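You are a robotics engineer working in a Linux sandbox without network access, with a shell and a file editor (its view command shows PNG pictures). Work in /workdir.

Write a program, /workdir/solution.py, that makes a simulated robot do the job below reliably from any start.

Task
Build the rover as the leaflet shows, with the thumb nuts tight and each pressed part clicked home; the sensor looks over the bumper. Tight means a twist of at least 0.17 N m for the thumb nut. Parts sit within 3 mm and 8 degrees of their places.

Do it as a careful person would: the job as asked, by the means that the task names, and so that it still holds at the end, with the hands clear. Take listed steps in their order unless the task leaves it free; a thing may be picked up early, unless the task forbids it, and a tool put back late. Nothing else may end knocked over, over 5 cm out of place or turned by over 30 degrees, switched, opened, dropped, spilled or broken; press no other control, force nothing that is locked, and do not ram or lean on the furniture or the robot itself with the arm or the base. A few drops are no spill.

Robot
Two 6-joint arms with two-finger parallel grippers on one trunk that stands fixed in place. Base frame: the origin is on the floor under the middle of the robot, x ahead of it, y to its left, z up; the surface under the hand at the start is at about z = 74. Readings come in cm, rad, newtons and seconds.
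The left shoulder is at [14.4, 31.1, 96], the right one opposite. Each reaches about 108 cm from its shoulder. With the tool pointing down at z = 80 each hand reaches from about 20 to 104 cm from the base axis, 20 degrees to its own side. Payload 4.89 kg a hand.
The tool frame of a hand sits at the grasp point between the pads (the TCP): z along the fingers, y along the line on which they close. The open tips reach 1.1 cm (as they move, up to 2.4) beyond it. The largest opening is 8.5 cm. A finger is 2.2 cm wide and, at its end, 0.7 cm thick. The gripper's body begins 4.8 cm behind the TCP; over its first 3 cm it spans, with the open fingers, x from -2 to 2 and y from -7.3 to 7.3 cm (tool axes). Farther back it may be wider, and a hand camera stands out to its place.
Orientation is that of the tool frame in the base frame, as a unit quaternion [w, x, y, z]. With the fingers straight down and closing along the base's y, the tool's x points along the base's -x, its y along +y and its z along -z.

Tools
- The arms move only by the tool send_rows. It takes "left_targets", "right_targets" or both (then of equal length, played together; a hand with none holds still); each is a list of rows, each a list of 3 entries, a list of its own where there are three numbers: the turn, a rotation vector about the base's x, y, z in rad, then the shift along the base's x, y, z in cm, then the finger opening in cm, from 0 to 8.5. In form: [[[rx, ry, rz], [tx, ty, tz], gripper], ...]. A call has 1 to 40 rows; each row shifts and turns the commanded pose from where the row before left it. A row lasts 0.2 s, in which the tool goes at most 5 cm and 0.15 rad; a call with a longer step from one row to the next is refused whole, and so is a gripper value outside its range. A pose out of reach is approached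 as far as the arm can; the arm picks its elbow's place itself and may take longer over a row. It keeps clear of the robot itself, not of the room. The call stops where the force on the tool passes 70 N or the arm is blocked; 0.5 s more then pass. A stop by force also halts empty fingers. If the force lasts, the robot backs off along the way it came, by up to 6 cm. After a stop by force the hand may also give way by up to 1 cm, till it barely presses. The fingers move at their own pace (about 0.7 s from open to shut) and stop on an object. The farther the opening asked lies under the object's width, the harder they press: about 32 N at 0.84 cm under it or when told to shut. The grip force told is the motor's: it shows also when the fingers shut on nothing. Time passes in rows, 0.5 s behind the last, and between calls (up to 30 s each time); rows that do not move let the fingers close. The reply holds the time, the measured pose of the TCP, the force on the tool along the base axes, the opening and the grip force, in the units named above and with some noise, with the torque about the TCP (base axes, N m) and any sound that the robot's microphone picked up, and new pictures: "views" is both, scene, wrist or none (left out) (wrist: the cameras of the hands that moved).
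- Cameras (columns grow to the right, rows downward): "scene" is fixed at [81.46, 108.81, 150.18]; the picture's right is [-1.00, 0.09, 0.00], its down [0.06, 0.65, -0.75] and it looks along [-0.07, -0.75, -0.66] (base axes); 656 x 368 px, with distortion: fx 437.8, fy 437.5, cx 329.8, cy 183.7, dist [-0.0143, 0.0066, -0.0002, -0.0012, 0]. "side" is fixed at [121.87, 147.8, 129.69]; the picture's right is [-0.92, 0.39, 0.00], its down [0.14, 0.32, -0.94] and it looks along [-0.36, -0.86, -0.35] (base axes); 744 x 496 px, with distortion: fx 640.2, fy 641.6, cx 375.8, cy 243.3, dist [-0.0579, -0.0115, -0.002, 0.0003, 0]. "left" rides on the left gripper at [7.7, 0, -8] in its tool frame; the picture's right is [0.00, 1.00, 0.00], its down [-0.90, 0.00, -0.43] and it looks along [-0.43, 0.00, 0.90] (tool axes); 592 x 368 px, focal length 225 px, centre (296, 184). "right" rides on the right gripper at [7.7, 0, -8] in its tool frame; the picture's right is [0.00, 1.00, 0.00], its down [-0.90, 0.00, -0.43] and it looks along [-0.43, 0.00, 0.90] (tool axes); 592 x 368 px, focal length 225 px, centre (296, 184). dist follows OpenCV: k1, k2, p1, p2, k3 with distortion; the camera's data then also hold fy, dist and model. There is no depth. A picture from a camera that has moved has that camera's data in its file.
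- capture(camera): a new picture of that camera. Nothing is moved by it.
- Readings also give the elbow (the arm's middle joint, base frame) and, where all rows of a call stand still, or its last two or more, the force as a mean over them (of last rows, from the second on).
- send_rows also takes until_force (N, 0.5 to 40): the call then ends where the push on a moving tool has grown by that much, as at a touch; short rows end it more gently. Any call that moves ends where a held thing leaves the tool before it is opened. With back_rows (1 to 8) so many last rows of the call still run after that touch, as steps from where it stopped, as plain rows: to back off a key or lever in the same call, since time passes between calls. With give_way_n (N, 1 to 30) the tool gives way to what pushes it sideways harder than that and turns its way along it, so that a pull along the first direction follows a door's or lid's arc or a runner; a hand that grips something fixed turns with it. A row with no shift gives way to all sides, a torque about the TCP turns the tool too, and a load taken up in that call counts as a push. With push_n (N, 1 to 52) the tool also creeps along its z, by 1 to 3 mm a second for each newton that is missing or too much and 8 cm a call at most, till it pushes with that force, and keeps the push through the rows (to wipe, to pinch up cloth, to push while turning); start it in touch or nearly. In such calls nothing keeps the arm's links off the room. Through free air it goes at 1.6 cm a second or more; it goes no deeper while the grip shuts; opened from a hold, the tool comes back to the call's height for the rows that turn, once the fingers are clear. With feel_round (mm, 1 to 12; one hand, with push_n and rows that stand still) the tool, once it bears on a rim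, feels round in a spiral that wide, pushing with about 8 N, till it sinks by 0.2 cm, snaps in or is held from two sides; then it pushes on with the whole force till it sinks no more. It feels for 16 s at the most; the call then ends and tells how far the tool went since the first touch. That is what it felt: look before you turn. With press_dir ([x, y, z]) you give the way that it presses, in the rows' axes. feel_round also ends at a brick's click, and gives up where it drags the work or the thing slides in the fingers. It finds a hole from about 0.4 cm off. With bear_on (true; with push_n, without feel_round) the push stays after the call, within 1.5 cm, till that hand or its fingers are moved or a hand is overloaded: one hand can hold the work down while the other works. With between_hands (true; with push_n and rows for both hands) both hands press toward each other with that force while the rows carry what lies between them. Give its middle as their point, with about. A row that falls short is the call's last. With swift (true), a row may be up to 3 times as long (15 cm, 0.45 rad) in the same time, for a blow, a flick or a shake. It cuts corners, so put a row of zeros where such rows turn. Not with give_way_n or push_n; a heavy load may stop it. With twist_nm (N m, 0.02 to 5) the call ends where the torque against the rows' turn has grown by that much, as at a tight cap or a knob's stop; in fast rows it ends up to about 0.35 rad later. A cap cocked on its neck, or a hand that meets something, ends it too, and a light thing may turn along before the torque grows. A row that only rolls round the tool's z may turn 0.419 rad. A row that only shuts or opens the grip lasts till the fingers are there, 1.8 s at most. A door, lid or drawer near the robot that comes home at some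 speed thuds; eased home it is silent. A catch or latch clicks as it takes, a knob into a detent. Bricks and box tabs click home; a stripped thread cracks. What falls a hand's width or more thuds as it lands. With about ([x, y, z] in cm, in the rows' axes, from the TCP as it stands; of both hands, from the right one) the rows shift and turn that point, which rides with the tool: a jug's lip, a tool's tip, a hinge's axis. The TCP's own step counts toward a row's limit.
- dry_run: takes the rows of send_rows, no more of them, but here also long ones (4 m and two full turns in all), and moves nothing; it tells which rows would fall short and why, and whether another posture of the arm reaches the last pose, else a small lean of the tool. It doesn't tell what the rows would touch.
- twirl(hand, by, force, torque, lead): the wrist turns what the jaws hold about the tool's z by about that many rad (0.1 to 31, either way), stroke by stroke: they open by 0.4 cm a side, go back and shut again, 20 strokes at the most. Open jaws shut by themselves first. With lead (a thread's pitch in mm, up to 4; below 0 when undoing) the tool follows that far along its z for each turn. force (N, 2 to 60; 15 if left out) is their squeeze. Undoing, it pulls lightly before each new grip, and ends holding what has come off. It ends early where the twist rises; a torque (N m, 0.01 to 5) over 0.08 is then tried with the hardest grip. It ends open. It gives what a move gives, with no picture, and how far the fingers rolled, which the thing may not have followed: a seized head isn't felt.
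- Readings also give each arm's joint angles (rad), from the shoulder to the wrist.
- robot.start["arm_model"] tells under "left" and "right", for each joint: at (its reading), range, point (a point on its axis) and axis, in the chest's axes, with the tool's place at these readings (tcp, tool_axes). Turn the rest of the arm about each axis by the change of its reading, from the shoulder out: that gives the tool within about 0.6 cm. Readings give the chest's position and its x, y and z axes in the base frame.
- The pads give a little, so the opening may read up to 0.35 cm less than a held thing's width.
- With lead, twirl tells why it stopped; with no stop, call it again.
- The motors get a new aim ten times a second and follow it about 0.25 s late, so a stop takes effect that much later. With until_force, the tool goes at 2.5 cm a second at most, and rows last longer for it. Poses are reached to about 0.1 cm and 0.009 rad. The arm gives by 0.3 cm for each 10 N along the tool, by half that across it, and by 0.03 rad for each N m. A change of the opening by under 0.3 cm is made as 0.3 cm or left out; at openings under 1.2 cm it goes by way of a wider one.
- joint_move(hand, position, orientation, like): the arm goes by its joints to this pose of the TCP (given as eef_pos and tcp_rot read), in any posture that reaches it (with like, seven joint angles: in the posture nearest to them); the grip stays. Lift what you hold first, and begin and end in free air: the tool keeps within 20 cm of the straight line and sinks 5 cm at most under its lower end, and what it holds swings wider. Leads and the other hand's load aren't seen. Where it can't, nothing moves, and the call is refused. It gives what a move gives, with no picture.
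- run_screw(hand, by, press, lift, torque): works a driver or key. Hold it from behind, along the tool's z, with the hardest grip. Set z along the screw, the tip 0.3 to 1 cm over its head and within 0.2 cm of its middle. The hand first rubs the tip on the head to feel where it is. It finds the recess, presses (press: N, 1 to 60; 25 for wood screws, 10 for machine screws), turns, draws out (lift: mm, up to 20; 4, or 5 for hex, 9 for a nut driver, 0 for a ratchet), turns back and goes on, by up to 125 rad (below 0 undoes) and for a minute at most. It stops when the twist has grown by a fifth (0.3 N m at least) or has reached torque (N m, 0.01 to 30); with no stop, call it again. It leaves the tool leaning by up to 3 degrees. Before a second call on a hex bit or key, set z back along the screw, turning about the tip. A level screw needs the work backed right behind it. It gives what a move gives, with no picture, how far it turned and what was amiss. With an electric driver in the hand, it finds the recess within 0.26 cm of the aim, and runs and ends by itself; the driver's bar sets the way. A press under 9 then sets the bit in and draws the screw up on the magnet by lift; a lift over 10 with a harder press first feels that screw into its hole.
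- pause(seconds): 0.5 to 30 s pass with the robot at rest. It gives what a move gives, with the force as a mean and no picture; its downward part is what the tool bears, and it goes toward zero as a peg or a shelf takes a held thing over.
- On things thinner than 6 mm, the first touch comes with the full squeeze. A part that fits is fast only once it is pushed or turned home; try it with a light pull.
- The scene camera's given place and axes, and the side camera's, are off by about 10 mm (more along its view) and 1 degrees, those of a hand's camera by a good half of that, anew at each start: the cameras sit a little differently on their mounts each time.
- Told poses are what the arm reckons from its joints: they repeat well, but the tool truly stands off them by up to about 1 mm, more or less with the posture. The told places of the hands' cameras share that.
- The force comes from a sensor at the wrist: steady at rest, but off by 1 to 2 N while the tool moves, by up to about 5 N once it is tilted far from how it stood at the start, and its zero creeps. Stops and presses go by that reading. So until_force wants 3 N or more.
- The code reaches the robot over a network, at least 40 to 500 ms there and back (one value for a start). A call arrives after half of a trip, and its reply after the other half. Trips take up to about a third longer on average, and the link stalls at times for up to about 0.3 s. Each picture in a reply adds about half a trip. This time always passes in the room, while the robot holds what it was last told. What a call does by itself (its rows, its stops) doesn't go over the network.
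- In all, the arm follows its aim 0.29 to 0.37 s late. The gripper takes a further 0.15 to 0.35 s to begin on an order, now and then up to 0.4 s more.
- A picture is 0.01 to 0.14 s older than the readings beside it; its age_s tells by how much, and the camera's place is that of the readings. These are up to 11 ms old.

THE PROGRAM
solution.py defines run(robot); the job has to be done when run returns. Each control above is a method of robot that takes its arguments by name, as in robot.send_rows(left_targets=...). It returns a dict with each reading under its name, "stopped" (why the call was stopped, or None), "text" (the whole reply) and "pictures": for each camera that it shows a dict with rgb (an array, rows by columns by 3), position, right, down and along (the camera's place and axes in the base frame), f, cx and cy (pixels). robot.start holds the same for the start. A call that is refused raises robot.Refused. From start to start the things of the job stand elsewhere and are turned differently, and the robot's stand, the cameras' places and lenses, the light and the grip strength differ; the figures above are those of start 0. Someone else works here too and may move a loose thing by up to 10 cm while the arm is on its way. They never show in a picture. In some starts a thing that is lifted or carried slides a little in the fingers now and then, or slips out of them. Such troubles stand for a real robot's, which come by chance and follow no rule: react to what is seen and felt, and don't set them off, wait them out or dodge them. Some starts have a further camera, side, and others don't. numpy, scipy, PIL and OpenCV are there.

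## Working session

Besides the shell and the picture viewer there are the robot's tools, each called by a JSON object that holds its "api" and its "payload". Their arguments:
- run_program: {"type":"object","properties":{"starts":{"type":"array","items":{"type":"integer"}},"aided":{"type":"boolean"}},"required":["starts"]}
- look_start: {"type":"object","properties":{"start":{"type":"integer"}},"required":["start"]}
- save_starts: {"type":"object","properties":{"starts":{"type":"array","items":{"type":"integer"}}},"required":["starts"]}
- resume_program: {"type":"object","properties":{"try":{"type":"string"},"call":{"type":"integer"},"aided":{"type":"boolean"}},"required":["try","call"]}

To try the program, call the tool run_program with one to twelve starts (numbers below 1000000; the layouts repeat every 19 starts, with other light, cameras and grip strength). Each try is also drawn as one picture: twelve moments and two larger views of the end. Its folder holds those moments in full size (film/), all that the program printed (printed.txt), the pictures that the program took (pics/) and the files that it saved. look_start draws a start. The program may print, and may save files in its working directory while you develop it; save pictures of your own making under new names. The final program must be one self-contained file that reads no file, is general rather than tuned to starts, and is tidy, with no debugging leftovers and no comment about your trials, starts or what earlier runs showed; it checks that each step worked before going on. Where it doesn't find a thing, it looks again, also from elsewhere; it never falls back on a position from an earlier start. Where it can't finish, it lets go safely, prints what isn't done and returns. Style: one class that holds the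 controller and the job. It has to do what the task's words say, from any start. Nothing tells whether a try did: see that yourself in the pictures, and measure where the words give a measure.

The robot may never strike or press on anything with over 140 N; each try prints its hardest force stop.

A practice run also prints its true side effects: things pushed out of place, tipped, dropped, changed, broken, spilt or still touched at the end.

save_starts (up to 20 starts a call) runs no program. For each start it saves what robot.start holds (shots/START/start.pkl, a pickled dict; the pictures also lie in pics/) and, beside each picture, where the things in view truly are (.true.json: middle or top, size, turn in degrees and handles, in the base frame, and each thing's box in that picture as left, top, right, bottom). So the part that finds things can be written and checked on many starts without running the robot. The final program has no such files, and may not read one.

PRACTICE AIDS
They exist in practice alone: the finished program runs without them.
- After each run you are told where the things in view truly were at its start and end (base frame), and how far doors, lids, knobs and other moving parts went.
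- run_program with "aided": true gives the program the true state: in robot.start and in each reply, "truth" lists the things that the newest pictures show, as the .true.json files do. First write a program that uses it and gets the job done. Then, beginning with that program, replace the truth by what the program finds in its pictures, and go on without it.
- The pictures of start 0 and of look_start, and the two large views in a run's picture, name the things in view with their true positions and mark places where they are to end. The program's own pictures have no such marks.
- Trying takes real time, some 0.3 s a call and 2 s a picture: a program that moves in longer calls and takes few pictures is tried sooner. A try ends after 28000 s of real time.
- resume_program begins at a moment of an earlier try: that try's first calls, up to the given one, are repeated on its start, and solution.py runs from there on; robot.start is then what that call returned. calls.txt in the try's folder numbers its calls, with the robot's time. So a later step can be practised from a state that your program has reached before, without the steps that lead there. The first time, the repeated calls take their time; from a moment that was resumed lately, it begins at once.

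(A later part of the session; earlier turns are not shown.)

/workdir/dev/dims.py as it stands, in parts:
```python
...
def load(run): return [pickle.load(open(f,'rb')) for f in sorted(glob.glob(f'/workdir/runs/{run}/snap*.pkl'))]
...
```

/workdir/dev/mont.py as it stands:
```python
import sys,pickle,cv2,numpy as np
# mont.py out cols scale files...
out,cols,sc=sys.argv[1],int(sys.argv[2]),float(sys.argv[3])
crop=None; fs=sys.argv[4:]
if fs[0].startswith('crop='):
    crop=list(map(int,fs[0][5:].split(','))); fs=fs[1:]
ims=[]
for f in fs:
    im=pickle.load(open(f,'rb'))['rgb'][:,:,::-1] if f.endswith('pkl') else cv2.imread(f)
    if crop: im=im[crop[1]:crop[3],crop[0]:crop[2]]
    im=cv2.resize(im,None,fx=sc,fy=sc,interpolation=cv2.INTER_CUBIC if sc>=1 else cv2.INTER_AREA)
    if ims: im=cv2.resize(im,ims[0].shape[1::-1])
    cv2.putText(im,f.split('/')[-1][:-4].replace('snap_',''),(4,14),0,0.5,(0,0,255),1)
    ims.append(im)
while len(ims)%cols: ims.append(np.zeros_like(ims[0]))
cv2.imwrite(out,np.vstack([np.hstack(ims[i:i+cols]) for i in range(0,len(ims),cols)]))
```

View /workdir/start0/pics/000_scene.png

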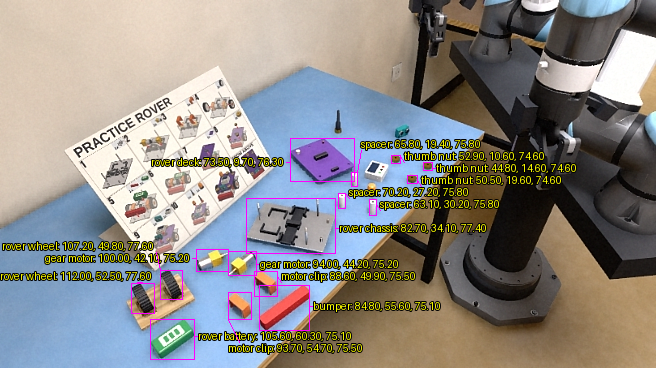

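View /tmp/a.png

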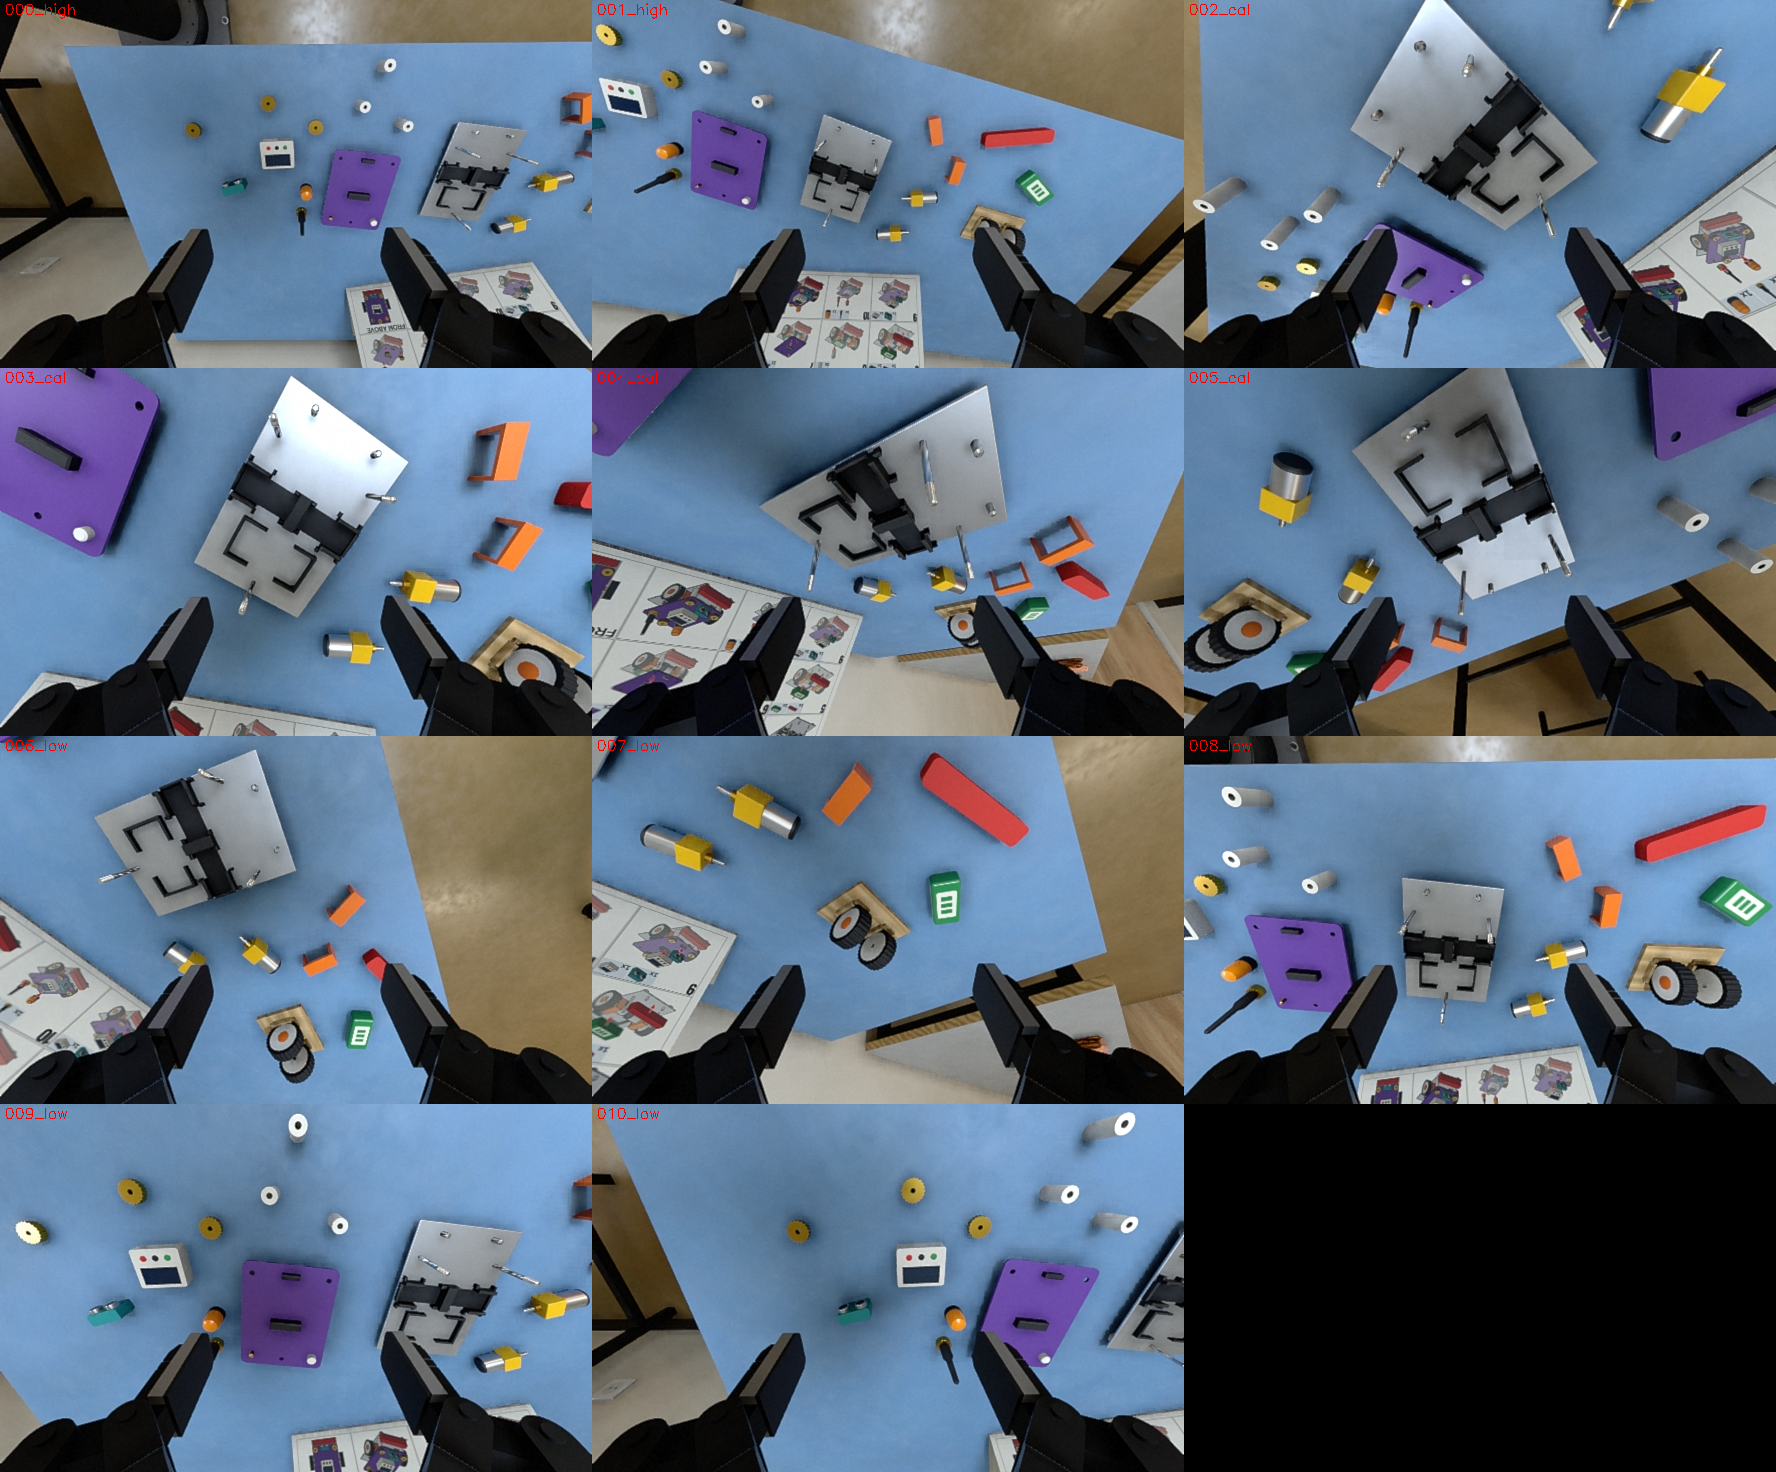

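```bash
cd /workdir && cat shots/0/pics/*scene.true.json | head -c 2500; echo; cat runs/005_start1/calls.txt | head -8
```

```text
{"time_s": 0.0, "things": [{"name": "rover chassis", "centre": [82.7, 34.1, 77.4], "size": [11.9, 18.1, 6.9], "yaw": -110.0, "tilt": 0, "foot_top_z": [74.0, 80.9], "box": [246, 198, 335, 253]}, {"name": "gear motor", "centre": [94.0, 44.2, 75.2], "size": [2.4, 2.4, 6.8], "yaw": 45.0, "tilt": 90, "foot_top_z": [74.0, 76.4], "box": [228, 251, 256, 275]}, {"name": "gear motor", "centre": [100.0, 42.1, 75.2], "size": [2.4, 2.4, 6.8], "yaw": 25.0, "tilt": 90, "foot_top_z": [74.0, 76.4], "box": [196, 249, 228, 271]}, {"name": "rover battery", "centre": [105.6, 60.3, 75.1], "size": [7.0, 3.4, 2.2], "yaw": -142.0, "tilt": 0, "foot_top_z": [74.0, 76.2], "box": [150, 319, 194, 359]}, {"name": "spacer", "centre": [70.2, 27.2, 75.8], "size": [1.6, 1.6, 3.6], "yaw": -119.0, "tilt": 0, "foot_top_z": [74.0, 77.6], "box": [338, 193, 345, 208]}, {"name": "spacer", "centre": [63.1, 30.2, 75.8], "size": [1.6, 1.6, 3.6], "yaw": -102.0, "tilt": 0, "foot_top_z": [74.0, 77.6], "box": [369, 199, 376, 215]}, {"name": "spacer", "centre": [65.8, 19.4, 75.8], "size": [1.6, 1.6, 3.6], "yaw": -105.0, "tilt": 0, "foot_top_z": [74.0, 77.6], "box": [351, 172, 357, 186]}, {"name": "rover deck", "centre": [73.5, 9.7, 76.3], "size": [11.4, 15.6, 1.5], "yaw": -152.0, "tilt": 0, "foot_top_z": [75.6, 77.1], "box": [290, 138, 354, 181]}, {"name": "motor clip", "centre": [93.7, 54.7, 75.5], "size": [1.8, 4.2, 3.1], "yaw": -135.0, "tilt": 0, "foot_top_z": [74.0, 77.0], "box": [228, 292, 251, 319]}, {"name": "rover wheel", "centre": [112.0, 52.5, 77.6], "size": [5.6, 5.6, 1.8], "yaw": -57.0, "tilt": 90, "foot_top_z": [74.6, 80.6], "box": [131, 283, 154, 313]}, {"name": "motor clip",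 "centre": [88.6, 49.9, 75.5], "size": [1.8, 4.2, 3.1], "yaw": -134.0, "tilt": 0, "foot_top_z": [74.0, 77.0], "box": [254, 271, 277, 296]}, {"name": "rover wheel", "centre": [107.2, 49.8, 77.6], "size": [5.6, 5.6, 1.8], "yaw": -57.0, "tilt": 90, "foot_top_z": [74.6, 80.6], "box": [160, 270, 182, 299]}, {"name": "bumper", "centre": [84.8, 55.6, 75.1], "size": [11.0, 2.2, 2.2], "yaw": -143.0, "tilt": 0, "foot_top_z": [74.0, 76.2], "box": [259, 285, 309, 330]}, {"name": "thumb nut", "centre": [50.5, 19.6, 74.6], "size": [2.5, 2.5, 1.2], "yaw": -167.0, "tilt": 0, "foot_top_z": [74.0, 75.2], "box": [407, 175, 417, 183]}, {"name": "thumb nut", "centre": [52.9, 10.6, 74.6], "size": [2.5, 2.5, 1.2], "yaw": -155.0, "tilt": 0, "foot_top_z": [74.0, 75.2], "box": [391, 155, 400, 163]}, {"name": "thumb nut", "centre": [44.8, 14.6, 74
1 3.0 s send_rows
2 5.6 s send_rows
3 5.8 s capture
4 8.5 s send_rows
5 8.6 s capture
6 11.3 s send_rows
7 11.4 s capture
8 14.6 s send_rows
```

```bash
cd /workdir && python3 - <<'E'
import pickle,glob,cv2,numpy as np
ims=[]
for k in range(1,13):
    p=pickle.load(open(f'runs/005_start{k}/snap_008_low.pkl','rb'))
    im=p['rgb'][:,:,::-1].copy()
    hsv=cv2.cvtColor(im,cv2.COLOR_BGR2HSV)
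    m=(abs(hsv[...,0].astype(int)-105)<15)&(hsv[...,1]>50)&(hsv[...,2]>60)
    med=[]
    for f in sorted(glob.glob(f'runs/005_start{k}/snap*.pkl')):
        i=pickle.load(open(f,'rb'))['rgb']; h=cv2.cvtColor(i,cv2.COLOR_RGB2HSV)
        mm=(abs(h[...,0].astype(int)-105)<15)&(h[...,1]>50)&(h[...,2]>60)
        med.append(np.median(i[mm],0))
    med=np.array(med); print(k,np.median(im[m],0)[::-1],med.min(0),med.max(0))
    ims.append(im[:300])
cv2.imwrite('/tmp/a.png',np.vstack([np.hstack(ims[i:i+3]) for i in range(0,12,3)]))
E
```

```text
1 [110. 147. 187.] [ 91. 123. 155.] [110. 147. 188.]
2 [122. 148. 173.] [114. 140. 164.] [126. 153. 179.]
3 [132. 165. 206.] [120. 151. 187.] [139. 173. 215.]
4 [ 86. 119. 157.] [ 86. 119. 157.] [109. 151. 198.]
5 [123. 162. 204.] [111. 145. 181.] [128. 168. 210.]
6 [114. 157. 210.] [100. 139. 183.] [120. 168. 223.]
7 [112. 156. 205.] [ 93. 132. 172.] [131. 182. 238.]
8 [103. 137. 177.] [ 99. 132. 168.] [113. 153. 196.]
9 [116. 156. 199.] [101. 135. 171.] [129. 174. 223.]
10 [ 95. 128. 158.] [ 88. 119. 148.] [100. 136. 167.]
11 [140. 178. 225.] [113. 145. 183.] [140. 178. 225.]
12 [129. 177. 240.] [112. 154. 209.] [134. 186. 251.]
```

View /tmp/a.png

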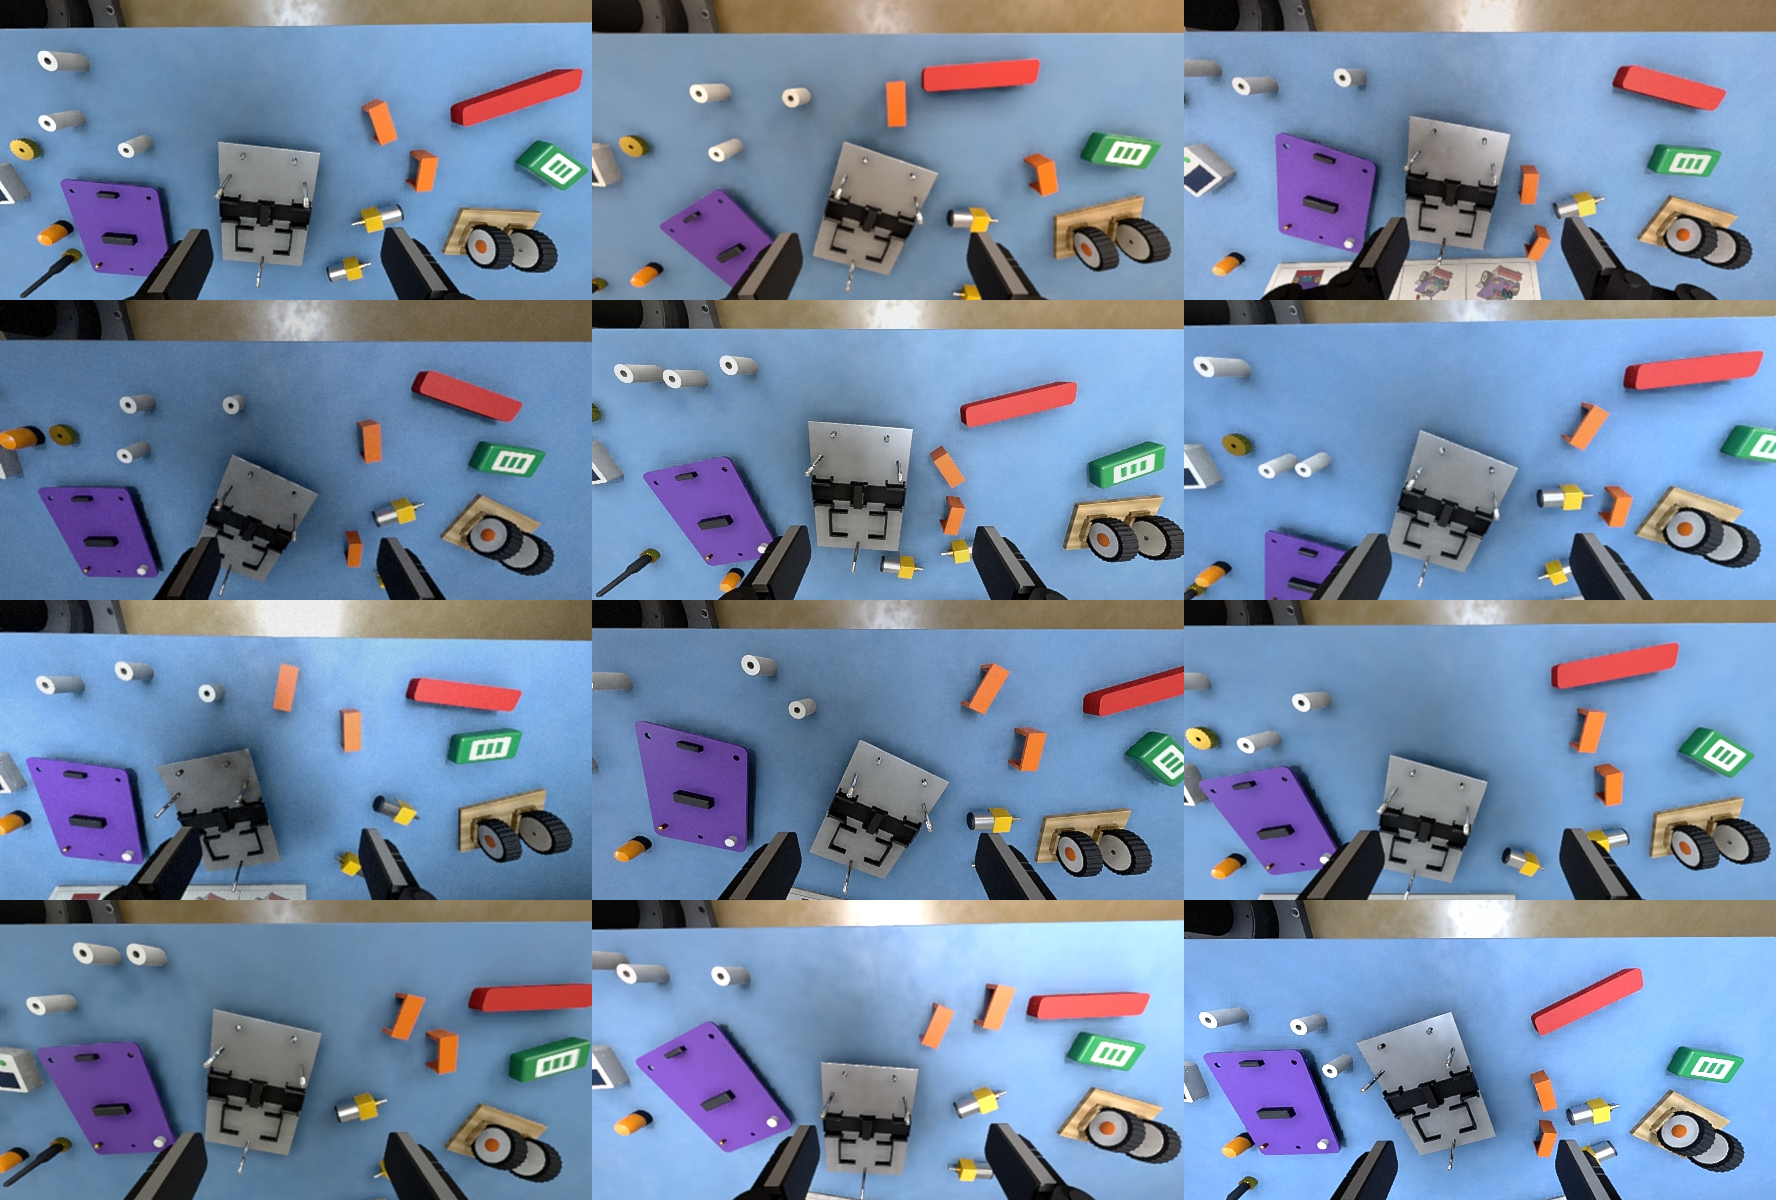

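```bash
cd /workdir && ls runs/003_start0/*.pkl | xargs -n1 basename | tr '\n' ' '; python3 - <<'E'
import pickle,numpy as np
D,m,P=pickle.load(open('dev/d3.pkl','rb'))
print(m)
for k in P:
    if isinstance(P,dict): T=P[k]
    else: k,T=k
    print(k,T[:3,3].round(2),np.degrees(np.arctan2(T[1,0],T[0,0])).round(1))
E
python3 dev/mont.py /tmp/a.png 3 1 runs/003_start0/*wheel*.pkl
```

```text
snap_000_all.pkl snap_001_ch.pkl snap_002_ch.pkl snap_003_ch.pkl snap_004_ch.pkl snap_005_ch.pkl snap_006_ch.pkl snap_007_ch.pkl snap_008_ch.pkl snap_009_ch.pkl snap_010_ch.pkl snap_011_ch.pkl snap_012_ch.pkl snap_013_mo.pkl snap_014_mo.pkl snap_015_mo.pkl snap_016_mo.pkl snap_017_cl.pkl snap_018_cl.pkl snap_019_cl.pkl snap_020_bu.pkl snap_021_bu.pkl snap_022_ba.pkl snap_023_wh.pkl snap_024_wh.pkl snap_025_wh.pkl snap_026_de.pkl snap_027_de.pkl snap_028_de.pkl snap_029_de.pkl snap_030_de.pkl snap_031_de.pkl snap_032_an.pkl snap_033_se.pkl snap_034_se.pkl snap_035_se.pkl snap_036_se.pkl snap_037_nu.pkl snap_038_nu.pkl snap_039_co.pkl snap_040_co.pkl snap_041_co.pkl snap_042_sp.pkl [-3.67813551e-01  2.44098614e-01 -2.47245329e-03  4.86306216e-03
  9.60462572e-04  8.64854342e-03  2.20994700e-04]
ch [82.37 34.23 74.  ] -110.4
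m1 [94.09 44.35 74.  ] 45.6
m2 [100.01  42.19  74.  ] -154.9
c1 [88.64 49.93 74.  ] -134.3
c2 [93.69 54.8  74.  ] -135.2
w1 [107.23  49.84  77.67] -147.4
w2 [112.05  52.61  77.68] 32.8
ba [105.7  60.4  74. ] -142.1
bu [84.85 55.69 74.  ] -143.5
s1 [70.22 27.27 74.  ] 0.0
s2 [63.09 30.27 74.  ] 0.0
s3 [65.87 19.47 74.  ] 0.0
de [73.6   9.74 75.63] -152.3
n1 [50.51 19.63 74.  ] 0.0
n2 [53.   10.68 74.  ] 0.0
n3 [44.84 14.64 74.  ] 0.0
se [48.38 -1.63 74.  ] -152.5
co [59.35 15.88 74.  ] -120.7
an [67.22 -5.71 74.  ] 0.0
be [62.11 23.67 74.  ] 0.0Traceback (most recent call last):
  File "/workdir/dev/mont.py", line 9, in <module>
    im=pickle.load(open(f,'rb'))['rgb'][:,:,::-1] if f.endswith('pkl') else cv2.imread(f)
                   ~~~~^^^^^^^^
FileNotFoundError: [Errno 2] No such file or directory: 'runs/003_start0/*wheel*.pkl'
```

```bash
cd /workdir && python3 dev/mont.py /tmp/a.png 3 1 runs/003_start0/*_wh.pkl runs/003_start0/snap_0{10,11,12,13,14,15}*.pkl
```

```text
(no output)
```

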